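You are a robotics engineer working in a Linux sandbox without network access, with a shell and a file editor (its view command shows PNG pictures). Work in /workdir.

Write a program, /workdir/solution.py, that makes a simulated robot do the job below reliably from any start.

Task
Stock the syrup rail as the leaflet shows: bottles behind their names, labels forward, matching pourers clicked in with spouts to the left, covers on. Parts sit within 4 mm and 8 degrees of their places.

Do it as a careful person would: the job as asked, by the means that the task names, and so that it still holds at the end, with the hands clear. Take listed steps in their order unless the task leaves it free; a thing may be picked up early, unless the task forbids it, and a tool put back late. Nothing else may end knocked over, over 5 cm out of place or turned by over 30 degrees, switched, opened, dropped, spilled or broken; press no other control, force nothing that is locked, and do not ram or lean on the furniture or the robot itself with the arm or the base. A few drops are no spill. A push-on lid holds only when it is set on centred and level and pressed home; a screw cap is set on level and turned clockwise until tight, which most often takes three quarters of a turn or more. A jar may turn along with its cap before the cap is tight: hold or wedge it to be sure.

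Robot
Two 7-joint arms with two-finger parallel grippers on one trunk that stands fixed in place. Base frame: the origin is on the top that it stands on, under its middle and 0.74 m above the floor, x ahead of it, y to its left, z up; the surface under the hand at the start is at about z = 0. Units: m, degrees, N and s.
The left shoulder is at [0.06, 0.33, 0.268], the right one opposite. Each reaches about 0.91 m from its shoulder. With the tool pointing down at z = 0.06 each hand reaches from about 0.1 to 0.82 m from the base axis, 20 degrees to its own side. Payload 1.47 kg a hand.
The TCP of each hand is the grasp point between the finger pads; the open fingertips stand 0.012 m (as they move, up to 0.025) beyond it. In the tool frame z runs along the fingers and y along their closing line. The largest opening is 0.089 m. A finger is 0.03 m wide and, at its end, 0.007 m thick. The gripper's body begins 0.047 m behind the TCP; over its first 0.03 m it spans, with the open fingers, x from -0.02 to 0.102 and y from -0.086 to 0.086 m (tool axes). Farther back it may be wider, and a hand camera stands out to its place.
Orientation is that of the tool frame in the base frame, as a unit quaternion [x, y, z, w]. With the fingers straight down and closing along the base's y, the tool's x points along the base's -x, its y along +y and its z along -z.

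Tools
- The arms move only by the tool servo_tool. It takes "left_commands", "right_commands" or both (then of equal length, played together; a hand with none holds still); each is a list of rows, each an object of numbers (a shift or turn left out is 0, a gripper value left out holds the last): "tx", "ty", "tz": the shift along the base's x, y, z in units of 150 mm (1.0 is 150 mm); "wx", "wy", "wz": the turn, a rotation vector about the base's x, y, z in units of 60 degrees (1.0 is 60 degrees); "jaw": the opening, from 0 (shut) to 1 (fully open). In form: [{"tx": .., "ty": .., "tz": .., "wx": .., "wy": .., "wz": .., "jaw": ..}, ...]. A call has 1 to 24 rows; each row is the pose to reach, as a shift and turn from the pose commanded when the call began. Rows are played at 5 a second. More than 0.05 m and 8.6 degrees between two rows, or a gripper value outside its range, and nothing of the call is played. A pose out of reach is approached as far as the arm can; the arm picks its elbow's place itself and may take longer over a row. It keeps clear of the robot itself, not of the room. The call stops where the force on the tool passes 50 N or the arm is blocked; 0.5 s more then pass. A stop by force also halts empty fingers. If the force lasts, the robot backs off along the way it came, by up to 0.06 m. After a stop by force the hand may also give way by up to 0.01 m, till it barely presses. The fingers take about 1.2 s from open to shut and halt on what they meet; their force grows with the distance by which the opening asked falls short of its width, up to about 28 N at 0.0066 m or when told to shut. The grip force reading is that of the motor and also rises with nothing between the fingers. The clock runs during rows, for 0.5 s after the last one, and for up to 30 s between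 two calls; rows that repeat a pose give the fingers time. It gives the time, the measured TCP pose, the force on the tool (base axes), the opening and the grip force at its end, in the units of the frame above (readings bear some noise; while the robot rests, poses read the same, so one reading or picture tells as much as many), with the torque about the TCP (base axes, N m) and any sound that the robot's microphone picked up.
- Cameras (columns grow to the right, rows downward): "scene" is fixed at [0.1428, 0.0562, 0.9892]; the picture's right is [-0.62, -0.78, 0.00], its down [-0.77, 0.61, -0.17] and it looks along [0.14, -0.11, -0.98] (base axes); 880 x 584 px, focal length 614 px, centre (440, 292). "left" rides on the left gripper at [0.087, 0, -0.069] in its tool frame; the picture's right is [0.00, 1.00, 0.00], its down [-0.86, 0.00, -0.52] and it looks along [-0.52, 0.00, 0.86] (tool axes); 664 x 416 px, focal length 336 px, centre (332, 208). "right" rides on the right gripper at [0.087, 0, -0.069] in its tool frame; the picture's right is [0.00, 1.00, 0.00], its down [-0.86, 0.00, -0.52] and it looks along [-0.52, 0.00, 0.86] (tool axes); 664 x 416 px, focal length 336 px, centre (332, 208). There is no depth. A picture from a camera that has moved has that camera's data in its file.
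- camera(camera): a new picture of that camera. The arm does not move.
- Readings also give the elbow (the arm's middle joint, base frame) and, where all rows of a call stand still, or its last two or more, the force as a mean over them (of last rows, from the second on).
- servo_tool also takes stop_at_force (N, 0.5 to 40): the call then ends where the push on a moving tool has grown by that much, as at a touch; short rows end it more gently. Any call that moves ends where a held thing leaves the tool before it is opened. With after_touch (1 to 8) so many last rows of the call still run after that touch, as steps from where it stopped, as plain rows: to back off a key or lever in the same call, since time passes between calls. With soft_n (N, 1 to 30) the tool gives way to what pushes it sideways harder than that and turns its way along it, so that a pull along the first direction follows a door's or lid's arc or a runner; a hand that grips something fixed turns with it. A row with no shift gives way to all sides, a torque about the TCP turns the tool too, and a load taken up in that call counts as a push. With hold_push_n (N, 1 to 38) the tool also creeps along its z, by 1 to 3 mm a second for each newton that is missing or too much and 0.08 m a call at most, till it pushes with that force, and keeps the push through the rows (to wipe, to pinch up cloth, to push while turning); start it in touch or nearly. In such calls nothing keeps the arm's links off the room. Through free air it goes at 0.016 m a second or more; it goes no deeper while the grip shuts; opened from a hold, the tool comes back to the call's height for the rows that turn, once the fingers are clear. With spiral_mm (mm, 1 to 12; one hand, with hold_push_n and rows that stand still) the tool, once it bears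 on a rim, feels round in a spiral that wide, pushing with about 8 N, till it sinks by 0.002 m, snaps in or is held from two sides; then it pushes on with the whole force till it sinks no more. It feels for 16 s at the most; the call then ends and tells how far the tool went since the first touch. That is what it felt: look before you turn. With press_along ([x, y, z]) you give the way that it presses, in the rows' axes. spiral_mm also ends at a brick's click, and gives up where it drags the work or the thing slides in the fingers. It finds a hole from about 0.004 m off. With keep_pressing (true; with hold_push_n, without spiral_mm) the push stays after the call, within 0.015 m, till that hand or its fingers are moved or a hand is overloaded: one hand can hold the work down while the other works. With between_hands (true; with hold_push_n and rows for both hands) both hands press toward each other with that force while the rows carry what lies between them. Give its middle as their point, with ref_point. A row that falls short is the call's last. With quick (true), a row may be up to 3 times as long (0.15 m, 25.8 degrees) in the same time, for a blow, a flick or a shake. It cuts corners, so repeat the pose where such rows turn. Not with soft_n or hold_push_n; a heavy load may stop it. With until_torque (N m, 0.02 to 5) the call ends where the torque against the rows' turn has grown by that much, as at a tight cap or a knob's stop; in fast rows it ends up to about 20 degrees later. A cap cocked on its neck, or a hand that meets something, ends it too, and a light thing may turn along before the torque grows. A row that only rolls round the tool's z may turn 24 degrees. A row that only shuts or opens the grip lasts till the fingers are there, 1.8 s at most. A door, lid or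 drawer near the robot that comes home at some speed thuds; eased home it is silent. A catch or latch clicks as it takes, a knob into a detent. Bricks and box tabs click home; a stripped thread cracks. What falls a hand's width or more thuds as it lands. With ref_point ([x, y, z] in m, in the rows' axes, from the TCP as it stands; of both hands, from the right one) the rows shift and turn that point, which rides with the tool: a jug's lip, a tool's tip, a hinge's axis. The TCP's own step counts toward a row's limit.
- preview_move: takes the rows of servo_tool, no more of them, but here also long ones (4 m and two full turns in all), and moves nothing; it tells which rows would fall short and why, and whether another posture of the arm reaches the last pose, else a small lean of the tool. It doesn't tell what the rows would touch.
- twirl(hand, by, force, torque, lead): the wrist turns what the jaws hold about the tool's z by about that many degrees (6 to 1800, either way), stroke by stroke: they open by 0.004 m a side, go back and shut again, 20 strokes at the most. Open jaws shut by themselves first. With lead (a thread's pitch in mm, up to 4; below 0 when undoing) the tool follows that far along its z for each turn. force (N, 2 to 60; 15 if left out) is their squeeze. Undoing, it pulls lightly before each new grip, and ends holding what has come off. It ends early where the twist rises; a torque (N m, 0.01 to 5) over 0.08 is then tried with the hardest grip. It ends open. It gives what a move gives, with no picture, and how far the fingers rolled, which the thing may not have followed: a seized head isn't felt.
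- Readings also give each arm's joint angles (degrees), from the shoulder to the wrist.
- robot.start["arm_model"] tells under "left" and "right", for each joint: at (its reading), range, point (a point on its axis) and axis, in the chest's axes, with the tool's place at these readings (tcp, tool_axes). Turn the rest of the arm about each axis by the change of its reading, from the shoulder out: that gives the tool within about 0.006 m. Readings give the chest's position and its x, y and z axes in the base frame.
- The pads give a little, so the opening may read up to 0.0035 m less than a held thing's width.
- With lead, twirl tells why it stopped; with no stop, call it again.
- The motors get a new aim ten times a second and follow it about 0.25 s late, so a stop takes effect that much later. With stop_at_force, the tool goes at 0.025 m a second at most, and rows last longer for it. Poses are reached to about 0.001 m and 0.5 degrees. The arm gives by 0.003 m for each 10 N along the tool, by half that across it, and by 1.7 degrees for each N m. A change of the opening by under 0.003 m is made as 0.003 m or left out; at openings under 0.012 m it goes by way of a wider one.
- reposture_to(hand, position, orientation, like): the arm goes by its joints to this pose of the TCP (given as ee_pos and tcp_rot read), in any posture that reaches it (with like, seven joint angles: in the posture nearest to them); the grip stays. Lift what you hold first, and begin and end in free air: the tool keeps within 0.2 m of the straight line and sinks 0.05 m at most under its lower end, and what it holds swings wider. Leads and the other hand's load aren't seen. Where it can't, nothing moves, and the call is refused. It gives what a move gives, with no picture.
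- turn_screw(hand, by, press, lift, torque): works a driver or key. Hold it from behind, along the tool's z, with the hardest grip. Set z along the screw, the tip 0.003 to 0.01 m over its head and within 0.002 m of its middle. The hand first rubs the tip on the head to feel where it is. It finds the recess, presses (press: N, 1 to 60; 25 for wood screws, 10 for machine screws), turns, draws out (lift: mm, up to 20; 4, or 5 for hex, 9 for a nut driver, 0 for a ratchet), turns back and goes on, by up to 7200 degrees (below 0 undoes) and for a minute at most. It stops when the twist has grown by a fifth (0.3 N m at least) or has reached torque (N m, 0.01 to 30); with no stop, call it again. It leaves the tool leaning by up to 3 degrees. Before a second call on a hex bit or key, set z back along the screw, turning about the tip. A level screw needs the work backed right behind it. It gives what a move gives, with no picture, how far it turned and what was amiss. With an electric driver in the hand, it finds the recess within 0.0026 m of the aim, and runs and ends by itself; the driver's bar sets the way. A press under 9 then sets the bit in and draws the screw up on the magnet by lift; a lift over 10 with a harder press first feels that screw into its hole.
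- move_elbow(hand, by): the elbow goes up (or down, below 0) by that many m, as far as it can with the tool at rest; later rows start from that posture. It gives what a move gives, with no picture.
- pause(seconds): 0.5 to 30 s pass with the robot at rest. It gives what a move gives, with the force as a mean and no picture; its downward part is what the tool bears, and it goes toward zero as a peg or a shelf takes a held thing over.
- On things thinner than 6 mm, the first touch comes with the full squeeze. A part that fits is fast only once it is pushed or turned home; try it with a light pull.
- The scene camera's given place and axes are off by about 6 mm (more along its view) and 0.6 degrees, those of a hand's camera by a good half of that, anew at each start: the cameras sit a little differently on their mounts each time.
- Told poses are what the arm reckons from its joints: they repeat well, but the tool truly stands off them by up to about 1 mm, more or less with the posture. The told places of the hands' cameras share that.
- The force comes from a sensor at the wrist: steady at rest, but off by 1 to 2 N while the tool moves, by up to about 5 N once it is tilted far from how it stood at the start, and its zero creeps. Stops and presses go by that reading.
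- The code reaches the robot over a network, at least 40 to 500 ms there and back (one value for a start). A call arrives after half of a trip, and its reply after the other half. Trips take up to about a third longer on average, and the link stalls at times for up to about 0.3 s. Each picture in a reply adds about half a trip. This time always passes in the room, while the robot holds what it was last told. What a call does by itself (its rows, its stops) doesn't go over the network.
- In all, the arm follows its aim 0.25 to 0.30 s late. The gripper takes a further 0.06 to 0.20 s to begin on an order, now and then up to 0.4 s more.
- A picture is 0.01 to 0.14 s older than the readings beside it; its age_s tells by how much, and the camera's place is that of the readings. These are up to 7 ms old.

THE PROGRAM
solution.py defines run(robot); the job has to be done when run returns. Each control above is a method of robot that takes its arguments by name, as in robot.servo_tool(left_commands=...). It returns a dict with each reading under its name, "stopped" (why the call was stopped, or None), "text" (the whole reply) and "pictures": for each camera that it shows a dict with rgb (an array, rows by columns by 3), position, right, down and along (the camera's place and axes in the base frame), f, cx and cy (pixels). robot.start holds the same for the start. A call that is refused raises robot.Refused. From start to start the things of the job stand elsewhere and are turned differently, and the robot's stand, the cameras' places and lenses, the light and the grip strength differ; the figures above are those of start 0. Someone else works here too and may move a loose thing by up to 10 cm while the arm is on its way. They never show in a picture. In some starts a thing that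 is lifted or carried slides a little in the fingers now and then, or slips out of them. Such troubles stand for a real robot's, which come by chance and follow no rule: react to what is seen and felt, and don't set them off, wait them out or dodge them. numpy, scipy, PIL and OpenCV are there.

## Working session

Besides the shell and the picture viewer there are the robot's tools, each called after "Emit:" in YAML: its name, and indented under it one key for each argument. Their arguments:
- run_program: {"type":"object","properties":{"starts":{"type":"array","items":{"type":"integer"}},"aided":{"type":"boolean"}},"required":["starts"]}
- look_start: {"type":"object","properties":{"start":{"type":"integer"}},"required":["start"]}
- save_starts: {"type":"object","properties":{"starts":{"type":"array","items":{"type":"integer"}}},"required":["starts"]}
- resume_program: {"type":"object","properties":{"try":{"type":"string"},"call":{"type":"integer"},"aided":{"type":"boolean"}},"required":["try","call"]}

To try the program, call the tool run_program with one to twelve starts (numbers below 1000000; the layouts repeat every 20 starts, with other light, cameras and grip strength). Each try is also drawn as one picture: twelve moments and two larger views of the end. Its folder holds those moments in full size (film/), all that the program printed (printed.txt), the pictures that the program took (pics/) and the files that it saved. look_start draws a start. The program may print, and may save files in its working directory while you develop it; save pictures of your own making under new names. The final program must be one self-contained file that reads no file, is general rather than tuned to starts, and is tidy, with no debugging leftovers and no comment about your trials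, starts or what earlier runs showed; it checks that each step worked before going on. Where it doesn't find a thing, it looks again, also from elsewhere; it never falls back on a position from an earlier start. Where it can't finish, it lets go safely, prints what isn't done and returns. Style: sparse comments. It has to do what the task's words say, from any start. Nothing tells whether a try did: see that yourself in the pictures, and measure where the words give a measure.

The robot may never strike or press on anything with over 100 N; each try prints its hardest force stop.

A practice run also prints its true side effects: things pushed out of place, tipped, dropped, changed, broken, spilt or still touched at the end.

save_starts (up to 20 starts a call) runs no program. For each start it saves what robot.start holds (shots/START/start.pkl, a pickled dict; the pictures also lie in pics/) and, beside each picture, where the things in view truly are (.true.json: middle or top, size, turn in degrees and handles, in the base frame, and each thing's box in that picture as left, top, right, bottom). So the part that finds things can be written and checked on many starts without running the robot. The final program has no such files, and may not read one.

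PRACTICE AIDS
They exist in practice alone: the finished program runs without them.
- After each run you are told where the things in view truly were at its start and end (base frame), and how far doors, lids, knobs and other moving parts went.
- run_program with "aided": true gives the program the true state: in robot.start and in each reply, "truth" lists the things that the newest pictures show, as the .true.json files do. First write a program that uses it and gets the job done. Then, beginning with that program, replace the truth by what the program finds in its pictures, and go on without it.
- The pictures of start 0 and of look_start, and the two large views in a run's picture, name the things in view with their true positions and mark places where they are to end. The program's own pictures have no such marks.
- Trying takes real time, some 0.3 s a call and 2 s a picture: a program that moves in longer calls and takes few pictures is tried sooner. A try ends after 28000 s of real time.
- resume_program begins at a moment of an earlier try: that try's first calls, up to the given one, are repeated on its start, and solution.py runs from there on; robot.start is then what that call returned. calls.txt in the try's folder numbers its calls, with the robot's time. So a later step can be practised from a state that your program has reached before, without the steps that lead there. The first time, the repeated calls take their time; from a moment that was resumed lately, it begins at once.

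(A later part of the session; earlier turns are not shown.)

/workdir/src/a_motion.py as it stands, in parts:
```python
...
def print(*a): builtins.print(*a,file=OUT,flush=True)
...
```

Emit:
run_program:
  starts: [412,413,414,415,416,417,418,419,400,401,402,403]
  aided: true

```text
start 412: the program ran to its end; ended at 1076 s after 699 calls; force stops 0; side effects: none; picture: runs/039_start412/film.png
truly, at the start (base frame, m): small honey bottle middle [0.203, -0.147, 0.08], turned -50.0 degrees; dust cover middle [0.26, -0.365, 0.039], turned -90.0 degrees; small grenadine bottle middle [0.211, -0.23, 0.08], turned -115.0 degrees; dust cover middle [0.272, -0.301, 0.039], turned -90.0 degrees; small mint bottle middle [0.211, 0.02, 0.08], turned -75.0 degrees; dust cover middle [0.33, -0.365, 0.039], turned -90.0 degrees; small violet bottle middle [0.201, -0.063, 0.08], turned -140.0 degrees; dust cover middle [0.342, -0.301, 0.039], turned -90.0 degrees; yellow pourer middle [0.324, 0.13, 0.051], turned -20.0 degrees; red pourer middle [0.266, 0.13, 0.051], turned 110.0 degrees; green pourer middle [0.382, 0.13, 0.051], turned -150.0 degrees; purple pourer middle [0.208, 0.13, 0.051], turned 40.0 degrees; syrup leaflet middle [0.575, -0.105, 0.133], turned -90.0 degrees; syrup rail middle [0.35, -0.105, 0.037], turned -90.0 degrees; pourer block middle [0.295, 0.13, 0.023], turned -90.0 degrees; black prep board middle [0.305, -0.105, 0.006], turned -90.0 degrees
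truly, at the end (base frame, m): small honey bottle middle [0.349, -0.001, 0.088], turned -92.0 degrees; dust cover middle [0.349, -0.14, 0.186], turned -74.0 degrees; small grenadine bottle middle [0.349, -0.071, 0.088], turned -90.0 degrees; dust cover middle [0.35, -0.21, 0.186], turned -117.0 degrees; small mint bottle middle [0.349, -0.141, 0.088], turned -91.0 degrees; dust cover middle [0.349, -0.07, 0.186], turned -81.0 degrees; small violet bottle middle [0.35, -0.21, 0.088], turned -90.0 degrees; dust cover middle [0.349, -0.001, 0.186], turned -73.0 degrees; yellow pourer middle [0.349, -0.001, 0.173], turned -89.0 degrees; red pourer middle [0.349, -0.071, 0.173], turned -90.0 degrees; green pourer middle [0.349, -0.141, 0.173], turned -91.0 degrees; purple pourer middle [0.35, -0.21, 0.173], turned -89.0 degrees; pourer block middle [0.295, 0.13, 0.023], turned -90.0 degrees

start 413: the program ran to its end; ended at 905 s after 580 calls; force stops 0; side effects: none; picture: runs/039_start413/film.png
truly, at the start (base frame, m): small honey bottle middle [0.203, -0.147, 0.08], turned -50.0 degrees; dust cover middle [0.26, -0.365, 0.039], turned -90.0 degrees; small grenadine bottle middle [0.211, -0.23, 0.08], turned -115.0 degrees; dust cover middle [0.272, -0.301, 0.039], turned -90.0 degrees; small mint bottle middle [0.211, 0.02, 0.08], turned -75.0 degrees; dust cover middle [0.33, -0.365, 0.039], turned -90.0 degrees; small violet bottle middle [0.201, -0.063, 0.08], turned -140.0 degrees; dust cover middle [0.342, -0.301, 0.039], turned -90.0 degrees; yellow pourer middle [0.324, 0.13, 0.051], turned -20.0 degrees; red pourer middle [0.266, 0.13, 0.051], turned 110.0 degrees; green pourer middle [0.382, 0.13, 0.051], turned -150.0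 degrees; purple pourer middle [0.208, 0.13, 0.051], turned 40.0 degrees; syrup leaflet middle [0.575, -0.105, 0.133], turned -90.0 degrees; syrup rail middle [0.35, -0.105, 0.037], turned -90.0 degrees; pourer block middle [0.295, 0.13, 0.023], turned -90.0 degrees; black prep board middle [0.305, -0.105, 0.006], turned -90.0 degrees
truly, at the end (base frame, m): small honey bottle middle [0.351, -0.001, 0.088], turned -91.0 degrees; dust cover middle [0.35, -0.21, 0.186], turned -77.0 degrees; small grenadine bottle middle [0.35, -0.071, 0.088], turned -91.0 degrees; dust cover middle [0.35, -0.071, 0.186], turned -72.0 degrees; small mint bottle middle [0.35, -0.14, 0.088], turned -91.0 degrees; dust cover middle [0.35, -0.14, 0.186], turned -80.0 degrees; small violet bottle middle [0.35, -0.21, 0.088], turned -89.0 degrees; dust cover middle [0.351, -0.001, 0.186], turned -74.0 degrees; yellow pourer middle [0.351, -0.001, 0.173], turned -90.0 degrees; red pourer middle [0.35, -0.071, 0.173], turned -89.0 degrees; green pourer middle [0.35, -0.14, 0.173], turned -90.0 degrees; purple pourer middle [0.35, -0.21, 0.173], turned -91.0 degrees; pourer block middle [0.295, 0.13, 0.023], turned -90.0 degrees

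start 414: the program ran to its end; ended at 720 s after 553 calls; force stops 0; side effects: none; picture: runs/039_start414/film.png
truly, at the start (base frame, m): small honey bottle middle [0.203, -0.147, 0.08], turned -50.0 degrees; dust cover middle [0.26, -0.365, 0.039], turned -90.0 degrees; small grenadine bottle middle [0.211, -0.23, 0.08], turned -115.0 degrees; dust cover middle [0.272, -0.301, 0.039], turned -90.0 degrees; small mint bottle middle [0.211, 0.02, 0.08], turned -75.0 degrees; dust cover middle [0.33, -0.365, 0.039], turned -90.0 degrees; small violet bottle middle [0.201, -0.063, 0.08], turned -140.0 degrees; dust cover middle [0.342, -0.301, 0.039], turned -90.0 degrees; yellow pourer middle [0.324, 0.13, 0.051], turned -20.0 degrees; red pourer middle [0.266, 0.13, 0.051], turned 110.0 degrees; green pourer middle [0.382, 0.13, 0.051], turned -150.0 degrees; purple pourer middle [0.208, 0.13, 0.051], turned 40.0 degrees; syrup rail middle [0.35, -0.105, 0.037], turned -90.0 degrees; pourer block middle [0.295, 0.13, 0.023], turned -90.0 degrees; syrup leaflet middle [0.575, -0.105, 0.133], turned -90.0 degrees; black prep board middle [0.305, -0.105, 0.006], turned -90.0 degrees
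truly, at the end (base frame, m): small honey bottle middle [0.349, 0.0, 0.088], turned -89.0 degrees; dust cover middle [0.349, -0.211, 0.186], turned -78.0 degrees; small grenadine bottle middle [0.349, -0.07, 0.088], turned -91.0 degrees; dust cover middle [0.349, -0.07, 0.186], turned -72.0 degrees; small mint bottle middle [0.349, -0.139, 0.088], turned -90.0 degrees; dust cover middle [0.348, -0.139, 0.186], turned -80.0 degrees; small violet bottle middle [0.349, -0.211, 0.088], turned -90.0 degrees; dust cover middle [0.349, 0.0, 0.186], turned -73.0 degrees; yellow pourer middle [0.349, 0.0, 0.173], turned -88.0 degrees; red pourer middle [0.349, -0.07, 0.173], turned -91.0 degrees; green pourer middle [0.349, -0.139, 0.173], turned -89.0 degrees; purple pourer middle [0.349, -0.211, 0.173], turned -92.0 degrees; pourer block middle [0.295, 0.13, 0.023], turned -90.0 degrees

start 415: the program ran to its end; ended at 1199 s after 748 calls; force stops 1, the hardest at 50 N; side effects: none; picture: runs/039_start415/film.png
truly, at the start (base frame, m): small honey bottle middle [0.203, -0.147, 0.08], turned -50.0 degrees; dust cover middle [0.26, -0.365, 0.039], turned -90.0 degrees; small grenadine bottle middle [0.211, -0.23, 0.08], turned -115.0 degrees; dust cover middle [0.272, -0.301, 0.039], turned -90.0 degrees; small mint bottle middle [0.211, 0.02, 0.08], turned -75.0 degrees; dust cover middle [0.33, -0.365, 0.039], turned -90.0 degrees; small violet bottle middle [0.201, -0.063, 0.08], turned -140.0 degrees; dust cover middle [0.342, -0.301, 0.039], turned -90.0 degrees; yellow pourer middle [0.324, 0.13, 0.051], turned -20.0 degrees; red pourer middle [0.266, 0.13, 0.051], turned 110.0 degrees; green pourer middle [0.382, 0.13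, 0.051], turned -150.0 degrees; purple pourer middle [0.208, 0.13, 0.051], turned 40.0 degrees; syrup leaflet middle [0.575, -0.105, 0.133], turned -90.0 degrees; syrup rail middle [0.35, -0.105, 0.037], turned -90.0 degrees; black prep board middle [0.305, -0.105, 0.006], turned -90.0 degrees; pourer block middle [0.295, 0.13, 0.023], turned -90.0 degrees
truly, at the end (base frame, m): small honey bottle middle [0.349, -0.001, 0.088], turned -89.0 degrees; dust cover middle [0.35, -0.141, 0.186], turned -74.0 degrees; small grenadine bottle middle [0.35, -0.071, 0.088], turned -91.0 degrees; dust cover middle [0.35, -0.071, 0.186], turned -72.0 degrees; small mint bottle middle [0.35, -0.141, 0.088], turned -92.0 degrees; dust cover middle [0.35, -0.21, 0.186], turned 158.0 degrees; small violet bottle middle [0.35, -0.21, 0.088], turned -88.0 degrees; dust cover middle [0.35, -0.001, 0.186], turned -84.0 degrees; yellow pourer middle [0.349, -0.001, 0.173], turned -89.0 degrees; red pourer middle [0.35, -0.071, 0.173], turned -91.0 degrees; green pourer middle [0.35, -0.141, 0.173], turned -91.0 degrees; purple pourer middle [0.35, -0.21, 0.173], turned -89.0 degrees; pourer block middle [0.295, 0.13, 0.023], turned -90.0 degrees

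start 416: the program ran to its end; ended at 1062 s after 798 calls; force stops 0; side effects: none; picture: runs/039_start416/film.png
truly, at the start (base frame, m): small honey bottle middle [0.203, -0.147, 0.08], turned -50.0 degrees; dust cover middle [0.26, -0.365, 0.039], turned -90.0 degrees; small grenadine bottle middle [0.211, -0.23, 0.08], turned -115.0 degrees; dust cover middle [0.272, -0.301, 0.039], turned -90.0 degrees; small mint bottle middle [0.211, 0.02, 0.08], turned -75.0 degrees; dust cover middle [0.33, -0.365, 0.039], turned -90.0 degrees; small violet bottle middle [0.201, -0.063, 0.08], turned -140.0 degrees; dust cover middle [0.342, -0.301, 0.039], turned -90.0 degrees; yellow pourer middle [0.324, 0.13, 0.051], turned -20.0 degrees; red pourer middle [0.266, 0.13, 0.051], turned 110.0 degrees; green pourer middle [0.382, 0.13, 0.051], turned -150.0 degrees; purple pourer middle [0.208, 0.13, 0.051], turned 40.0 degrees; syrup leaflet middle [0.575, -0.105, 0.133], turned -90.0 degrees; syrup rail middle [0.35, -0.105, 0.037], turned -90.0 degrees; pourer block middle [0.295, 0.13, 0.023], turned -90.0 degrees; black prep board middle [0.305, -0.105, 0.006], turned -90.0 degrees
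truly, at the end (base frame, m): small honey bottle middle [0.35, 0.0, 0.088], turned -90.0 degrees; dust cover middle [0.349, -0.141, 0.186], turned -74.0 degrees; small grenadine bottle middle [0.35, -0.07, 0.088], turned -92.0 degrees; dust cover middle [0.35, 0.0, 0.186], turned -67.0 degrees; small mint bottle middle [0.35, -0.141, 0.088], turned -90.0 degrees; dust cover middle [0.35, -0.07, 0.186], turned -81.0 degrees; small violet bottle middle [0.349, -0.211, 0.088], turned -90.0 degrees; dust cover middle [0.349, -0.211, 0.186], turned 153.0 degrees; yellow pourer middle [0.35, 0.0, 0.173], turned -87.0 degrees; red pourer middle [0.35, -0.07, 0.173], turned -88.0 degrees; green pourer middle [0.35, -0.141, 0.173], turned -90.0 degrees; purple pourer middle [0.349, -0.211, 0.173], turned -89.0 degrees; pourer block middle [0.295, 0.131, 0.023], turned -90.0 degrees

start 417: the program ran to its end; ended at 911 s after 583 calls; force stops 0; side effects: none; picture: runs/039_start417/film.png
truly, at the start (base frame, m): small honey bottle middle [0.203, -0.147, 0.08], turned -50.0 degrees; dust cover middle [0.26, -0.365, 0.039], turned -90.0 degrees; small grenadine bottle middle [0.211, -0.23, 0.08], turned -115.0 degrees; dust cover middle [0.272, -0.301, 0.039], turned -90.0 degrees; small mint bottle middle [0.211, 0.02, 0.08], turned -75.0 degrees; dust cover middle [0.33, -0.365, 0.039], turned -90.0 degrees; small violet bottle middle [0.201, -0.063, 0.08], turned -140.0 degrees; dust cover middle [0.342, -0.301, 0.039], turned -90.0 degrees; yellow pourer middle [0.324, 0.13, 0.051], turned -20.0 degrees; red pourer middle [0.266, 0.13, 0.051], turned 110.0 degrees; green pourer middle [0.382, 0.13, 0.051], turned -150.0 degrees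; purple pourer middle [0.208, 0.13, 0.051], turned 40.0 degrees; syrup leaflet middle [0.575, -0.105, 0.133], turned -90.0 degrees; syrup rail middle [0.35, -0.105, 0.037], turned -90.0 degrees; black prep board middle [0.305, -0.105, 0.006], turned -90.0 degrees; pourer block middle [0.295, 0.13, 0.023], turned -90.0 degrees
truly, at the end (base frame, m): small honey bottle middle [0.349, 0.0, 0.088], turned -89.0 degrees; dust cover middle [0.35, -0.21, 0.186], turned -77.0 degrees; small grenadine bottle middle [0.351, -0.07, 0.088], turned -91.0 degrees; dust cover middle [0.349, 0.0, 0.186], turned -67.0 degrees; small mint bottle middle [0.351, -0.141, 0.088], turned -90.0 degrees; dust cover middle [0.351, -0.14, 0.186], turned -80.0 degrees; small violet bottle middle [0.35, -0.211, 0.088], turned -90.0 degrees; dust cover middle [0.351, -0.069, 0.186], turned -79.0 degrees; yellow pourer middle [0.349, 0.0, 0.173], turned -91.0 degrees; red pourer middle [0.351, -0.07, 0.173], turned -88.0 degrees; green pourer middle [0.351, -0.141, 0.173], turned -88.0 degrees; purple pourer middle [0.35, -0.211, 0.173], turned -89.0 degrees; pourer block middle [0.295, 0.13, 0.023], turned -90.0 degrees

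start 418: the program ran to its end; ended at 769 s after 576 calls; force stops 0; side effects: none; picture: runs/039_start418/film.png
truly, at the start (base frame, m): small honey bottle middle [0.203, -0.147, 0.08], turned -50.0 degrees; dust cover middle [0.26, -0.365, 0.039], turned -90.0 degrees; small grenadine bottle middle [0.211, -0.23, 0.08], turned -115.0 degrees; dust cover middle [0.272, -0.301, 0.039], turned -90.0 degrees; small mint bottle middle [0.211, 0.02, 0.08], turned -75.0 degrees; dust cover middle [0.33, -0.365, 0.039], turned -90.0 degrees; small violet bottle middle [0.201, -0.063, 0.08], turned -140.0 degrees; dust cover middle [0.342, -0.301, 0.039], turned -90.0 degrees; yellow pourer middle [0.324, 0.13, 0.051], turned -20.0 degrees; red pourer middle [0.266, 0.13, 0.051], turned 110.0 degrees; green pourer middle [0.382, 0.13, 0.051], turned -150.0 degrees; purple pourer middle [0.208, 0.13, 0.051], turned 40.0 degrees; syrup leaflet middle [0.575, -0.105, 0.133], turned -90.0 degrees; syrup rail middle [0.35, -0.105, 0.037], turned -90.0 degrees; pourer block middle [0.295, 0.13, 0.023], turned -90.0 degrees; black prep board middle [0.305, -0.105, 0.006], turned -90.0 degrees
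truly, at the end (base frame, m): small honey bottle middle [0.349, 0.0, 0.088], turned -90.0 degrees; dust cover middle [0.35, -0.21, 0.186], turned -78.0 degrees; small grenadine bottle middle [0.351, -0.071, 0.088], turned -90.0 degrees; dust cover middle [0.351, -0.07, 0.186], turned -72.0 degrees; small mint bottle middle [0.35, -0.141, 0.088], turned -90.0 degrees; dust cover middle [0.35, -0.141, 0.186], turned -80.0 degrees; small violet bottle middle [0.35, -0.21, 0.088], turned -92.0 degrees; dust cover middle [0.35, 0.0, 0.186], turned -73.0 degrees; yellow pourer middle [0.349, 0.0, 0.173], turned -89.0 degrees; red pourer middle [0.351, -0.071, 0.173], turned -89.0 degrees; green pourer middle [0.35, -0.141, 0.173], turned -91.0 degrees; purple pourer middle [0.35, -0.21, 0.173], turned -91.0 degrees; pourer block middle [0.295, 0.13, 0.023], turned -90.0 degrees

start 419: the program ran to its end; ended at 809 s after 561 calls; force stops 0; side effects: none; picture: runs/039_start419/film.png
truly, at the start (base frame, m): small honey bottle middle [0.203, -0.147, 0.08], turned -50.0 degrees; dust cover middle [0.26, -0.365, 0.039], turned -90.0 degrees; small grenadine bottle middle [0.211, -0.23, 0.08], turned -115.0 degrees; dust cover middle [0.272, -0.301, 0.039], turned -90.0 degrees; small mint bottle middle [0.211, 0.02, 0.08], turned -75.0 degrees; dust cover middle [0.33, -0.365, 0.039], turned -90.0 degrees; small violet bottle middle [0.201, -0.063, 0.08], turned -140.0 degrees; dust cover middle [0.342, -0.301, 0.039], turned -90.0 degrees; yellow pourer middle [0.324, 0.13, 0.051], turned -20.0 degrees; red pourer middle [0.266, 0.13, 0.051], turned 110.0 degrees; green pourer middle [0.382, 0.13, 0.051], turned -150.0 degrees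; purple pourer middle [0.208, 0.13, 0.051], turned 40.0 degrees; syrup leaflet middle [0.575, -0.105, 0.133], turned -90.0 degrees; syrup rail middle [0.35, -0.105, 0.037], turned -90.0 degrees; pourer block middle [0.295, 0.13, 0.023], turned -90.0 degrees; black prep board middle [0.305, -0.105, 0.006], turned -90.0 degrees
truly, at the end (base frame, m): small honey bottle middle [0.35, -0.001, 0.088], turned -90.0 degrees; dust cover middle [0.351, -0.211, 0.186], turned -78.0 degrees; small grenadine bottle middle [0.351, -0.071, 0.088], turned -89.0 degrees; dust cover middle [0.351, -0.071, 0.186], turned -72.0 degrees; small mint bottle middle [0.351, -0.141, 0.088], turned -91.0 degrees; dust cover middle [0.352, -0.141, 0.186], turned -80.0 degrees; small violet bottle middle [0.351, -0.211, 0.088], turned -90.0 degrees; dust cover middle [0.35, -0.001, 0.186], turned -73.0 degrees; yellow pourer middle [0.35, -0.001, 0.173], turned -87.0 degrees; red pourer middle [0.351, -0.071, 0.173], turned -90.0 degrees; green pourer middle [0.351, -0.141, 0.173], turned -92.0 degrees; purple pourer middle [0.351, -0.211, 0.173], turned -91.0 degrees; pourer block middle [0.295, 0.13, 0.023], turned -90.0 degrees

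start 400: the program ran to its end; ended at 814 s after 594 calls; force stops 0; side effects: none; picture: runs/039_start400/film.png
truly, at the start (base frame, m): small honey bottle middle [0.253, -0.097, 0.08], turned -50.0 degrees; dust cover middle [0.31, -0.315, 0.039], turned -90.0 degrees; small grenadine bottle middle [0.261, -0.18, 0.08], turned -115.0 degrees; dust cover middle [0.322, -0.251, 0.039], turned -90.0 degrees; small mint bottle middle [0.261, 0.07, 0.08], turned -75.0 degrees; dust cover middle [0.369, -0.332, 0.039], turned -142.0 degrees; small violet bottle middle [0.251, -0.013, 0.08], turned -140.0 degrees; dust cover middle [0.392, -0.251, 0.039], turned -90.0 degrees; yellow pourer middle [0.374, 0.18, 0.051], turned -20.0 degrees; red pourer middle [0.316, 0.18, 0.051], turned 110.0 degrees; green pourer middle [0.432, 0.18, 0.051], turned -150.0 degrees; purple pourer middle [0.258, 0.18, 0.051], turned 40.0 degrees; pourer block middle [0.345, 0.18, 0.023], turned -90.0 degrees; syrup rail middle [0.4, -0.055, 0.037], turned -90.0 degrees; black prep board middle [0.355, -0.055, 0.006], turned -90.0 degrees; syrup leaflet middle [0.625, -0.055, 0.133], turned -90.0 degrees
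truly, at the end (base frame, m): small honey bottle middle [0.401, 0.049, 0.088], turned -92.0 degrees; dust cover middle [0.4, -0.091, 0.186], turned -72.0 degrees; small grenadine bottle middle [0.4, -0.02, 0.088], turned -91.0 degrees; dust cover middle [0.4, -0.02, 0.186], turned -70.0 degrees; small mint bottle middle [0.399, -0.091, 0.088], turned -91.0 degrees; dust cover middle [0.399, -0.16, 0.186], turned -138.0 degrees; small violet bottle middle [0.4, -0.16, 0.088], turned -90.0 degrees; dust cover middle [0.401, 0.049, 0.186], turned -69.0 degrees; yellow pourer middle [0.401, 0.049, 0.173], turned -94.0 degrees; red pourer middle [0.4, -0.02, 0.173], turned -94.0 degrees; green pourer middle [0.399, -0.091, 0.173], turned -92.0 degrees; purple pourer middle [0.4, -0.16, 0.173], turned -89.0 degrees; pourer block middle [0.345, 0.18, 0.023], turned -90.0 degrees

start 401: the program ran to its end; ended at 801 s after 577 calls; force stops 0; side effects: none; picture: runs/039_start401/film.png
truly, at the start (base frame, m): small honey bottle middle [0.253, -0.097, 0.08], turned -50.0 degrees; dust cover middle [0.303, -0.321, 0.039], turned -123.0 degrees; small grenadine bottle middle [0.261, -0.18, 0.08], turned -115.0 degrees; dust cover middle [0.322, -0.251, 0.039], turned -90.0 degrees; small mint bottle middle [0.261, 0.07, 0.08], turned -75.0 degrees; dust cover middle [0.38, -0.315, 0.039], turned -90.0 degrees; small violet bottle middle [0.251, -0.013, 0.08], turned -140.0 degrees; dust cover middle [0.392, -0.251, 0.039], turned -90.0 degrees; yellow pourer middle [0.374, 0.18, 0.051], turned -20.0 degrees; red pourer middle [0.316, 0.18, 0.051], turned 110.0 degrees; green pourer middle [0.432, 0.18, 0.051], turned -150.0 degrees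; purple pourer middle [0.258, 0.18, 0.051], turned 40.0 degrees; syrup rail middle [0.4, -0.055, 0.037], turned -90.0 degrees; black prep board middle [0.355, -0.055, 0.006], turned -90.0 degrees; syrup leaflet middle [0.625, -0.055, 0.133], turned -90.0 degrees; pourer block middle [0.345, 0.18, 0.023], turned -90.0 degrees
truly, at the end (base frame, m): small honey bottle middle [0.4, 0.05, 0.088], turned -89.0 degrees; dust cover middle [0.4, -0.161, 0.186], turned -104.0 degrees; small grenadine bottle middle [0.401, -0.021, 0.088], turned -90.0 degrees; dust cover middle [0.401, -0.091, 0.186], turned -75.0 degrees; small mint bottle middle [0.401, -0.091, 0.088], turned -92.0 degrees; dust cover middle [0.401, -0.022, 0.186], turned -72.0 degrees; small violet bottle middle [0.4, -0.161, 0.088], turned -90.0 degrees; dust cover middle [0.399, 0.051, 0.186], turned -69.0 degrees; yellow pourer middle [0.4, 0.05, 0.173], turned -89.0 degrees; red pourer middle [0.401, -0.021, 0.173], turned -91.0 degrees; green pourer middle [0.401, -0.091, 0.173], turned -93.0 degrees; purple pourer middle [0.4, -0.161, 0.173], turned -89.0 degrees; pourer block middle [0.345, 0.18, 0.023], turned -90.0 degrees

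start 402: the program ran to its end; ended at 810 s after 557 calls; force stops 0; side effects: none; picture: runs/039_start402/film.png
truly, at the start (base frame, m): small honey bottle middle [0.217, -0.158, 0.08], turned -123.0 degrees; dust cover middle [0.259, -0.381, 0.039], turned -52.0 degrees; small grenadine bottle middle [0.224, -0.234, 0.08], turned -99.0 degrees; dust cover middle [0.272, -0.301, 0.039], turned -90.0 degrees; small mint bottle middle [0.231, 0.023, 0.08], turned 43.0 degrees; dust cover middle [0.322, -0.382, 0.039], turned -57.0 degrees; small violet bottle middle [0.201, -0.063, 0.08], turned -140.0 degrees; dust cover middle [0.342, -0.301, 0.039], turned -90.0 degrees; yellow pourer middle [0.324, 0.13, 0.051], turned -20.0 degrees; red pourer middle [0.266, 0.13, 0.051], turned 110.0 degrees; green pourer middle [0.382, 0.13, 0.051], turned -150.0 degrees; purple pourer middle [0.208, 0.13, 0.051], turned 40.0 degrees; syrup rail middle [0.35, -0.105, 0.037], turned -90.0 degrees; pourer block middle [0.295, 0.13, 0.023], turned -90.0 degrees; syrup leaflet middle [0.575, -0.105, 0.133], turned -90.0 degrees; black prep board middle [0.305, -0.105, 0.006], turned -90.0 degrees
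truly, at the end (base frame, m): small honey bottle middle [0.351, 0.0, 0.088], turned -91.0 degrees; dust cover middle [0.351, -0.21, 0.186], turned -40.0 degrees; small grenadine bottle middle [0.349, -0.071, 0.088], turned -93.0 degrees; dust cover middle [0.351, 0.0, 0.186], turned -67.0 degrees; small mint bottle middle [0.351, -0.141, 0.088], turned -89.0 degrees; dust cover middle [0.35, -0.14, 0.186], turned -66.0 degrees; small violet bottle middle [0.351, -0.21, 0.088], turned -90.0 degrees; dust cover middle [0.349, -0.071, 0.186], turned -81.0 degrees; yellow pourer middle [0.351, 0.0, 0.173], turned -88.0 degrees; red pourer middle [0.349, -0.071, 0.173], turned -92.0 degrees; green pourer middle [0.351, -0.141, 0.173], turned -89.0 degrees; purple pourer middle [0.351, -0.21, 0.173], turned -89.0 degrees; pourer block middle [0.295, 0.13, 0.023], turned -90.0 degrees

start 403: the program ran to its end; ended at 904 s after 586 calls; force stops 0; side effects: none; picture: runs/039_start403/film.png
truly, at the start (base frame, m): small honey bottle middle [0.203, -0.147, 0.08], turned -50.0 degrees; dust cover middle [0.26, -0.365, 0.039], turned -90.0 degrees; small grenadine bottle middle [0.194, -0.232, 0.08], turned -139.0 degrees; dust cover middle [0.272, -0.301, 0.039], turned -90.0 degrees; small mint bottle middle [0.2, 0.04, 0.08], turned 14.0 degrees; dust cover middle [0.33, -0.365, 0.039], turned -90.0 degrees; small violet bottle middle [0.201, -0.063, 0.08], turned -140.0 degrees; dust cover middle [0.327, -0.293, 0.039], turned 36.0 degrees; yellow pourer middle [0.324, 0.13, 0.051], turned -20.0 degrees; red pourer middle [0.266, 0.13, 0.051], turned 110.0 degrees; green pourer middle [0.382, 0.13, 0.051], turned -150.0 degrees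; purple pourer middle [0.208, 0.13, 0.051], turned 40.0 degrees; syrup leaflet middle [0.575, -0.105, 0.133], turned -90.0 degrees; syrup rail middle [0.35, -0.105, 0.037], turned -90.0 degrees; black prep board middle [0.305, -0.105, 0.006], turned -90.0 degrees; pourer block middle [0.295, 0.13, 0.023], turned -90.0 degrees
truly, at the end (base frame, m): small honey bottle middle [0.35, -0.001, 0.088], turned -90.0 degrees; dust cover middle [0.351, -0.209, 0.186], turned -77.0 degrees; small grenadine bottle middle [0.349, -0.071, 0.088], turned -92.0 degrees; dust cover middle [0.351, -0.14, 0.186], turned -77.0 degrees; small mint bottle middle [0.351, -0.14, 0.088], turned -89.0 degrees; dust cover middle [0.348, -0.071, 0.186], turned -76.0 degrees; small violet bottle middle [0.351, -0.21, 0.088], turned -88.0 degrees; dust cover middle [0.349, -0.001, 0.186], turned 53.0 degrees; yellow pourer middle [0.35, -0.001, 0.173], turned -89.0 degrees; red pourer middle [0.349, -0.071, 0.173], turned -90.0 degrees; green pourer middle [0.351, -0.14, 0.173], turned -88.0 degrees; purple pourer middle [0.351, -0.21, 0.173], turned -90.0 degrees; pourer block middle [0.295, 0.13, 0.023], turned -90.0 degrees
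```

```bash
cd /workdir; grep -n "SETBACK\|  ! \|Traceback" runs/039_start*/log.txt | cut -c1-260
```

```text
runs/039_start400/log.txt:271:SETBACK the cover is not where it was expected width 0.0462 [  0.368  -0.332   0.106 -25.039  14.      0.   ]
runs/039_start402/log.txt:199:SETBACK the cover is not where it was expected width 0.0462 [   0.343   -0.3      0.106 -120.328    2.       0.   ]
runs/039_start412/log.txt:252:      ! 531 servo_tool ['stopped in row 7 (left hand): the held thing left the tool; the commanded pose is now the measured one']
runs/039_start412/log.txt:253:SETBACK stopped in row 7 (left hand): the held thing left the tool; the commanded pose is now the measured one width 0.0 [  0.23   -0.185   0.121 -71.608   0.052   0.32 ]
runs/039_start415/log.txt:246:      ! 514 servo_tool ['stopped in row 7 (left hand): the held thing left the tool; the commanded pose is now the measured one']
runs/039_start415/log.txt:247:SETBACK stopped in row 7 (left hand): the held thing left the tool; the commanded pose is now the measured one width 0.0 [  0.23   -0.18    0.121 -71.584  14.369   0.306]
runs/039_start415/log.txt:282:      ! 604 servo_tool ['stops so far: 1, the hardest at 50 N', 'stopped in row 3 (left hand): the force on the tool passed its limit at 50 N (the readings are from after the stop); the commanded pose is now the measured one']
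runs/039_start415/log.txt:284:      ! 605 servo_tool ['stops so far: 1, the hardest at 50 N']
runs/039_start415/log.txt:285:      ! 606 servo_tool ['stops so far: 1, the hardest at 50 N']
runs/039_start415/log.txt:286:      ! 607 servo_tool ['stops so far: 1, the hardest at 50 N']
runs/039_start415/log.txt:287:      ! 608 servo_tool ['stops so far: 1, the hardest at 50 N']
runs/039_start415/log.txt:288:      ! 610 servo_tool ['stops so far: 1, the hardest at 50 N']
runs/039_start415/log.txt:291:      ! 613 servo_tool ['stops so far: 1, the hardest at 50 N']
runs/039_start415/log.txt:292:      ! 616 servo_tool ['stops so far: 1, the hardest at 50 N']
runs/039_start415/log.txt:295:      ! 621 servo_tool ['stops so far: 1, the hardest at 50 N']
runs/039_start415/log.txt:296:      ! 622 servo_tool ['stops so far: 1, the hardest at 50 N']
runs/039_start415/log.txt:297:      ! 623 servo_tool ['stops so far: 1, the hardest at 50 N']
runs/039_start415/log.txt:298:      ! 624 servo_tool ['stops so far: 1, the hardest at 50 N']
runs/039_start415/log.txt:299:      ! 625 servo_tool ['stops so far: 1, the hardest at 50 N']
runs/039_start415/log.txt:301:      ! 626 servo_tool ['stops so far: 1, the hardest at 50 N']
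runs/039_start415/log.txt:302:      ! 627 servo_tool ['stops so far: 1, the hardest at 50 N']
runs/039_start415/log.txt:303:      ! 628 servo_tool ['stops so far: 1, the hardest at 50 N']
runs/039_start415/log.txt:305:      ! 629 servo_tool ['stops so far: 1, the hardest at 50 N']
runs/039_start415/log.txt:308:      ! 630 servo_tool ['stops so far: 1, the hardest at 50 N']
runs/039_start415/log.txt:310:      ! 631 servo_tool ['stops so far: 1, the hardest at 50 N']
runs/039_start415/log.txt:311:      ! 632 servo_tool ['stops so far: 1, the hardest at 50 N']
runs/039_start415/log.txt:312:      ! 633 servo_tool ['stops so far: 1, the hardest at 50 N']
runs/039_start415/log.txt:313:      ! 634 reposture_to ['stops so far: 1, the hardest at 50 N']
runs/039_start415/log.txt:315:      ! 636 servo_tool ['stops so far: 1, the hardest at 50 N']
runs/039_start415/log.txt:317:      ! 639 servo_tool ['stops so far: 1, the hardest at 50 N']
runs/039_start415/log.txt:318:      ! 642 servo_tool ['stops so far: 1, the hardest at 50 N']
runs/039_start415/log.txt:321:      ! 646 servo_tool ['stops so far: 1, the hardest at 50 N']
runs/039_start415/log.txt:323:      ! 649 servo_tool ['stops so far: 1, the hardest at 50 N']
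runs/039_start415/log.txt:327:      ! 653 servo_tool ['stops so far: 1, the hardest at 50 N']
runs/039_start415/log.txt:328:      ! 654 servo_tool ['stops so far: 1, the hardest at 50 N']
runs/039_start415/log.txt:330:      ! 656 servo_tool ['stops so far: 1, the hardest at 50 N']
runs/039_start415/log.txt:332:      ! 658 servo_tool ['stops so far: 1, the hardest at 50 N']
runs/039_start415/log.txt:334:      ! 660 servo_tool ['stops so far: 1, the hardest at 50 N']
runs/039_start415/log.txt:336:      ! 661 servo_tool ['stops so far: 1, the hardest at 50 N']
runs/039_start415/log.txt:338:      ! 662 servo_tool ['stops so far: 1, the hardest at 50 N', 'stopped in row 5 (left hand): the held thing left the tool; the commanded pose is now the measured one']
runs/039_start415/log.txt:339:SETBACK stopped in row 5 (left hand): the held thing left the tool; the commanded pose is now the measured one width 0.0 [  0.23   -0.15    0.121 -70.049   0.103  -0.347]
runs/039_start415/log.txt:341:      ! 664 servo_tool ['stops so far: 1, the hardest at 50 N']
runs/039_start415/log.txt:342:      ! 665 servo_tool ['stops so far: 1, the hardest at 50 N']
runs/039_start415/log.txt:344:      ! 668 servo_tool ['stops so far: 1, the hardest at 50 N']
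runs/039_start415/log.txt:346:      ! 671 servo_tool ['stops so far: 1, the hardest at 50 N']
runs/039_start415/log.txt:348:      ! 674 servo_tool ['stops so far: 1, the hardest at 50 N']
runs/039_start415/log.txt:350:      ! 677 servo_tool ['stops so far: 1, the hardest at 50 N']
runs/039_start415/log.txt:353:      ! 680 servo_tool ['stops so far: 1, the hardest at 50 N']
runs/039_start415/log.txt:354:      ! 683 servo_tool ['stops so far: 1, the hardest at 50 N']
runs/039_start415/log.txt:357:      ! 688 servo_tool ['stops so far: 1, the hardest at 50 N']
runs/039_start415/log.txt:358:      ! 689 servo_tool ['stops so far: 1, the hardest at 50 N']
runs/039_start415/log.txt:359:      ! 690 servo_tool ['stops so far: 1, the hardest at 50 N']
runs/039_start415/log.txt:360:      ! 691 servo_tool ['stops so far: 1, the hardest at 50 N']
runs/039_start415/log.txt:361:      ! 692 servo_tool ['stops so far: 1, the hardest at 50 N']
runs/039_start415/log.txt:362:      ! 693 servo_tool ['stops so far: 1, the hardest at 50 N']
runs/039_start415/log.txt:364:      ! 694 servo_tool ['stops so far: 1, the hardest at 50 N']
runs/039_start415/log.txt:367:      ! 695 servo_tool ['stops so far: 1, the hardest at 50 N']
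runs/039_start415/log.txt:368:      ! 696 servo_tool ['stops so far: 1, the hardest at 50 N']
runs/039_start415/log.txt:369:      ! 697 servo_tool ['stops so far: 1, the hardest at 50 N']
runs/039_start415/log.txt:370:      ! 698 servo_tool ['stops so far: 1, the hardest at 50 N']
runs/039_start415/log.txt:371:      ! 699 servo_tool ['stops so far: 1, the hardest at 50 N']
runs/039_start415/log.txt:372:      ! 700 servo_tool ['stops so far: 1, the hardest at 50 N']
runs/039_start415/log.txt:373:      ! 701 servo_tool ['stops so far: 1, the hardest at 50 N']
runs/039_start415/log.txt:375:      ! 702 servo_tool ['stops so far: 1, the hardest at 50 N']
runs/039_start415/log.txt:376:      ! 703 servo_tool ['stops so far: 1, the hardest at 50 N']
runs/039_start415/log.txt:377:      ! 704 servo_tool ['stops so far: 1, the hardest at 50 N']
runs/039_start415/log.txt:378:      ! 705 servo_tool ['stops so far: 1, the hardest at 50 N']
runs/039_start415/log.txt:379:      ! 706 reposture_to ['stops so far: 1, the hardest at 50 N']
runs/039_start415/log.txt:381:      ! 708 servo_tool ['stops so far: 1, the hardest at 50 N']
runs/039_start415/log.txt:383:      ! 711 servo_tool ['stops so far: 1, the hardest at 50 N']
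runs/039_start415/log.txt:384:      ! 714 servo_tool ['stops so far: 1, the hardest at 50 N']
runs/039_start415/log.txt:387:      ! 718 servo_tool ['stops so far: 1, the hardest at 50 N']
runs/039_start415/log.txt:389:      ! 721 servo_tool ['stops so far: 1, the hardest at 50 N']
runs/039_start415/log.txt:393:      ! 725 servo_tool ['stops so far: 1, the hardest at 50 N']
runs/039_start415/log.txt:394:      ! 726 servo_tool ['stops so far: 1, the hardest at 50 N']
runs/039_start415/log.txt:396:      ! 728 servo_tool ['stops so far: 1, the hardest at 50 N']
runs/039_start415/log.txt:398:      ! 730 servo_tool ['stops so far: 1, the hardest at 50 N']
runs/039_start415/log.txt:400:      ! 732 servo_tool ['stops so far: 1, the hardest at 50 N']
runs/039_start415/log.txt:402:      ! 733 servo_tool ['stops so far: 1, the hardest at 50 N']
runs/039_start415/log.txt:404:      ! 734 servo_tool ['stops so far: 1, the hardest at 50 N']
runs/039_start415/log.txt:406:      ! 735 servo_tool ['stops so far: 1, the hardest at 50 N']
runs/039_start415/log.txt:407:      ! 736 servo_tool ['stops so far: 1, the hardest at 50 N']
runs/039_start415/log.txt:408:      ! 737 servo_tool ['stops so far: 1, the hardest at 50 N']
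runs/039_start415/log.txt:412:      ! 739 servo_tool ['stops so far: 1, the hardest at 50 N']
runs/039_start415/log.txt:413:      ! 740 servo_tool ['stops so far: 1, the hardest at 50 N']
runs/039_start415/log.txt:415:      ! 741 servo_tool ['stops so far: 1, the hardest at 50 N']
runs/039_start415/log.txt:416:      ! 742 servo_tool ['stops so far: 1, the hardest at 50 N']
runs/039_start415/log.txt:417:      ! 744 servo_tool ['stops so far: 1, the hardest at 50 N']
runs/039_start415/log.txt:419:      ! 746 servo_tool ['stops so far: 1, the hardest at 50 N']
runs/039_start416/log.txt:185:SETBACK the pourer slipped out of the fingers width 0.0076 [  0.228   0.085   0.134 -55.523   0.      0.   ]
runs/039_start416/log.txt:187:      ! 394 servo_tool ['heard: thud', 'stopped in row 9 (left hand): the held thing left the tool; the commanded pose is now the measured one']
runs/039_start416/log.txt:249:      ! 564 servo_tool ['stopped in row 13 (left hand): the held thing left the tool; the commanded pose is now the measured one']
runs/039_start416/log.txt:250:SETBACK stopped in row 13 (left hand): the held thing left the tool; the commanded pose is now the measured one width 0.0 [  0.229  -0.026   0.121 -54.408   2.053  -0.233]
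runs/039_start417/log.txt:211:SETBACK the cover is not where it was expected width 0.0462 [   0.342   -0.3      0.106 -119.941    2.       0.   ]
```

```bash
cd /workdir && cat runs/039_start*/printed.txt | head; n=$(grep -n -i "50 N\|force on\|blocked" runs/039_start415/log.txt | head -1 | cut -d: -f1); echo $n; sed -n "$((n>25?n-25:1)),$((n+40))p" runs/039_start415/log.txt | cut -c1-240
```

```text
282
    observe  #106 c542 h-54 l10 fit 0.81 [ 260.327 -364.191   12.097] err [0.2 0.3 0.1] tilt 0
    observe  #107 c545 h-114 l12 fit 0.77 [ 260.655 -364.55    12.838] err [ 0.5 -0.1  0.8] tilt 0
    choose [  0.351  -0.141   0.272 -58.325   0.      0.   ] wish -58 room 25 []
    choose [  0.261  -0.365   0.097 -73.886   8.      0.   ] wish -74 room 36 []
    around   #108 c550 h-74 l8 fit 0.71 [ 260.726 -365.064   12.833] err [ 0.6 -0.6  0.8] tilt 0
    choose [  0.351  -0.141   0.272 -58.325   8.      0.   ] wish -58 room 22 []
    low [  0.261  -0.365   0.121 -73.886  10.      0.   ]
    low [  0.23   -0.295   0.121 -74.748  10.      0.   ]
    low [  0.23   -0.141   0.121 -70.137  10.      0.   ]
    route [ 0.351 -0.141] 0.24
    held     #109 c561 h-58 l8 fit 0.72 [ 351.751 -141.214  232.707] err [ 0.6 -0.7  0.7] tilt 0
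    slide est [ 0.657  0.707 -0.001] true [-0.291  0.567 -0.708] tilt 0
    target [-0.119  0.37 ] 0.79 shift [-1.306  0.661]
    down True 1.1 0.9 0.0312
    covered 0.66
== cover violet 896.8 call 568
  survey []
  fallen? [(0.7, array([0.163, 0.132])), (0.58, array([0.291, 0.244])), (0.56, array([0.284, 0.228])), (0.45, array([0.3  , 0.161])), (0.46, array([0.166, 0.226])), (0.44, array([0.163, 0.108]))]
    lie #113 c577 fit 0.28 [0.155 0.124 0.042] az -89 tilt 91 true 0 err [-194.862  124.762 -143.617]
    lie #115 c583 fit 0.07 [0.286 0.241 0.031] az -2 tilt 91 true 0 err [ -64.499  241.278 -155.219]
  survey []
  fallen? [(0.6, array([ 0.22 , -0.268])), (0.45, array([0.102, 0.035])), (0.36, array([ 0.117, -0.251])), (0.36, array([0.045, 0.111])), (0.35, array([0.054, 0.102])), (0.35, array([ 0.117, -0.252]))]
    lie #118 c592 fit 0.61 [ 0.222 -0.27   0.029] az -100 tilt 91 true 91 err [-0.318  0.01   0.835]
  right [  0.222  -0.27    0.035 -99.565   0.      0.   ] [  0.21   -0.065   0.035 -79.948   0.      0.   ] 0.052 1 3
    gripped 0.0316 [ 0.222 -0.27   0.035]
      ! 604 servo_tool ['stops so far: 1, the hardest at 50 N', 'stopped in row 3 (left hand): the force on the tool passed its limit at 50 N (the readings are from after the stop); the commanded pose is now the measured one']
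    rested 0.0316 [ 0.21  -0.064  0.035]
      ! 605 servo_tool ['stops so far: 1, the hardest at 50 N']
      ! 606 servo_tool ['stops so far: 1, the hardest at 50 N']
      ! 607 servo_tool ['stops so far: 1, the hardest at 50 N']
      ! 608 servo_tool ['stops so far: 1, the hardest at 50 N']
      ! 610 servo_tool ['stops so far: 1, the hardest at 50 N']
  survey []
  fallen? [(0.7, array([ 0.21, -0.06])), (0.47, array([0.406, 0.194])), (0.48, array([0.235, 0.266])), (0.43, array([0.142, 0.288])), (0.46, array([ 0.431, -0.176])), (0.4, array([ 0.432, -0.069]))]
      ! 613 servo_tool ['stops so far: 1, the hardest at 50 N']
      ! 616 servo_tool ['stops so far: 1, the hardest at 50 N']
    lie #121 c617 fit 0.71 [ 0.21  -0.066  0.029] az -80 tilt 91 true 91 err [ 0.18  -0.069  1.464]
  right [  0.211  -0.069   0.035 -79.912 -30.      0.   ] [  0.209  -0.059   0.042 -79.948  61.      0.   ] 0.052 1 3
      ! 621 servo_tool ['stops so far: 1, the hardest at 50 N']
      ! 622 servo_tool ['stops so far: 1, the hardest at 50 N']
      ! 623 servo_tool ['stops so far: 1, the hardest at 50 N']
      ! 624 servo_tool ['stops so far: 1, the hardest at 50 N']
      ! 625 servo_tool ['stops so far: 1, the hardest at 50 N']
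    gripped 0.0316 [ 0.211 -0.068  0.035]
      ! 626 servo_tool ['stops so far: 1, the hardest at 50 N']
      ! 627 servo_tool ['stops so far: 1, the hardest at 50 N']
      ! 628 servo_tool ['stops so far: 1, the hardest at 50 N']
      j7 [48.4, 2.6, 13.5, 162.0, 158.2, 46.0, -174.0]
      ! 629 servo_tool ['stops so far: 1, the hardest at 50 N']
      j7 [65.8, 6.6, -4.1, 161.6, 158.7, 49.8, -174.5]
    rested 0.0316 [ 0.21  -0.059  0.041]
      ! 630 servo_tool ['stops so far: 1, the hardest at 50 N']
      j7 [65.8, 6.6, -4.0, 161.6, 158.7, 49.8, -174.5]
      ! 631 servo_tool ['stops so far: 1, the hardest at 50 N']
      ! 632 servo_tool ['stops so far: 1, the hardest at 50 N']
      ! 633 servo_tool ['stops so far: 1, the hardest at 50 N']
      ! 634 reposture_to ['stops so far: 1, the hardest at 50 N']
      j7 [47.5, -19.2, 1.5, 107.6, 0.3, 91.7, -1.0]
      ! 636 servo_tool ['stops so far: 1, the hardest at 50 N']
  survey [' 0.76 e1']
      ! 639 servo_tool ['stops so far: 1, the hardest at 50 N']
      ! 642 servo_tool ['stops so far: 1, the hardest at 50 N']
    lie #124 c643 fit 0.78 [ 0.211 -0.065  0.04 ] az 0 tilt 0 true 0 err [ 0.24  -0.549  0.518]
    choose [  0.211  -0.065   0.097 -69.033   0.      0.   ] wish -69 room 53 []
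      ! 646 servo_tool ['stops so far: 1, the hardest at 50 N']
    observe  #125 c647 h-44 l0 fit 0.75 [210.963 -64.486  12.292] err [-0.2 -0.   0.3] tilt 0
```

```bash
cd /workdir && sed -n 592,612p runs/039_start415/calls.txt; ls runs/039_start415/pics | awk -F_ '{print $1}' | uniq | tail -40 | tr '\n' ' '; ls runs/039_start415/film; sed -n 240,256p runs/039_start415/log.txt | cut -c1-220; sed -n 336,356p runs/039_start415/log.txt | grep -v "stops so far: 1, the hardest at 50 N'\]" | cut -c1-220
```

```text
592 937.8 s camera
593 940.5 s preview_move
594 940.8 s preview_move
595 941.2 s preview_move
596 942.9 s servo_tool
597 947.9 s servo_tool
598 949.1 s servo_tool
599 952.2 s servo_tool
600 954.0 s servo_tool
601 956.2 s servo_tool
602 959.2 s servo_tool
603 961.3 s servo_tool
604 963.1 s servo_tool
605 964.6 s servo_tool
606 967.1 s servo_tool
607 968.5 s servo_tool
608 971.4 s servo_tool
609 971.8 s preview_move
610 974.0 s servo_tool
611 974.4 s camera
612 977.9 s preview_move
595 598 604 615 622 625 629 632 635 638 641 644 647 667 670 673 694 697 700 704 707 712 720 723 726 729 732 735 738 741 767 770 773 777 780 785 797 804 806 807 00_0s.png
01_49s.png
02_83s.png
03_138s.png
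04_222s.png
05_352s.png
06_483s.png
07_667s.png
08_810s.png
09_959s.png
10_1061s.png
11_1199s.png
    choose [  0.331  -0.365   0.098 -68.709  14.      0.   ] wish -69 room 12 []
    around   #97 c507 h-69 l14 fit 0.73 [ 331.442 -365.251   14.   ] err [ 1.3 -0.8  2. ] tilt 0
    choose [  0.351  -0.141   0.272 -58.325  14.      0.   ] wish -58 room 21 []
    low [  0.331  -0.365   0.121 -68.709  14.      0.   ]
    low [  0.23   -0.295   0.121 -74.748  14.      0.   ]
    low [  0.23   -0.141   0.121 -70.137  14.      0.   ]
      ! 514 servo_tool ['stopped in row 7 (left hand): the held thing left the tool; the commanded pose is now the measured one']
SETBACK stopped in row 7 (left hand): the held thing left the tool; the commanded pose is now the measured one width 0.0 [  0.23   -0.18    0.121 -71.584  14.369   0.306]
    SHOT 515 [([0.26, -0.365, 0.039], -90.0, 0), ([0.35, -0.071, 0.186], -72.0, 0), ([0.222, -0.271, 0.028], -8.0, 91), ([0.35, -0.001, 0.186], -84.0, 0)]
      j7 [46.0, -19.5, 2.7, 107.9, 0.9, 91.5, -1.5]
    SHOT 519 [([0.26, -0.365, 0.039], -90.0, 0), ([0.35, -0.071, 0.186], -72.0, 0), ([0.222, -0.271, 0.028], -8.0, 91), ([0.35, -0.001, 0.186], -84.0, 0)]
    covered 0.15
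    covered 0.13
    covered -0.09
  survey [' 0.72 e1']
    lie #105 c538 fit 0.74 [ 0.26  -0.364  0.038] az 0 tilt 0 true 0 err [ 0.31   0.787 -0.586]
    choose [  0.26   -0.364   0.095 -73.883   8.      0.   ] wish -74 room 35 []
    low [  0.23   -0.211   0.121 -72.519   0.      0.   ]
      ! 662 servo_tool ['stops so far: 1, the hardest at 50 N', 'stopped in row 5 (left hand): the held thing left the tool; the commanded pose is now the measured one']
SETBACK stopped in row 5 (left hand): the held thing left the tool; the commanded pose is now the measured one width 0.0 [  0.23   -0.15    0.121 -70.049   0.103  -0.347]
    SHOT 663 [([0.238, -0.048, 0.029], 9.0, 91), ([0.35, -0.001, 0.186], -84.0, 0)]
    SHOT 666 [([0.35, -0.141, 0.186], -74.0, 0), ([0.35, -0.071, 0.186], -72.0, 0), ([0.238, -0.048, 0.029], 9.0, 91), ([0.35, -0.001, 0.186], -84.0, 0)]
    covered 0.19
    covered 0.11
    covered 0.16
  survey []
  fallen? [(0.83, array([ 0.24 , -0.044])), (0.65, array([0.163, 0.136])), (0.6, array([0.289, 0.27 ])), (0.48, array([0.166, 0.196])), (0.47, array([0.313, 0.194])), (0.41, array([0.318, 0.196]))]
    lie #135 c684 fit 0.64 [ 0.239 -0.048  0.03 ] az 99 tilt 91 true 91 err [ 0.731 -0.686  0.822]
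  right [  0.238  -0.043   0.034 -80.515  55.      0.   ] [  0.211  -0.062   0.047  75.052 -26.      0.   ] 0.052 3 5
```

```bash
cd /workdir && cat > solution.py <<'E'
def run(robot):
    r = robot.start
    print(r['left_ee_pos'], r['left_force'], r['left_joint angles'], r['left_elbow'])
    for i in range(22):
        r = robot.servo_tool(left_commands=[{'tz': -0.001 / 0.15}])
        print(i, r['left_ee_pos'], r['left_force'], r['left_wrist_torque'], r['left_grip_width'], r['stopped'])
        if r['stopped'] or abs(r['left_force'][2]) > 25:
            break
    robot.camera(camera='left')
E
```

```text
(no output)
```

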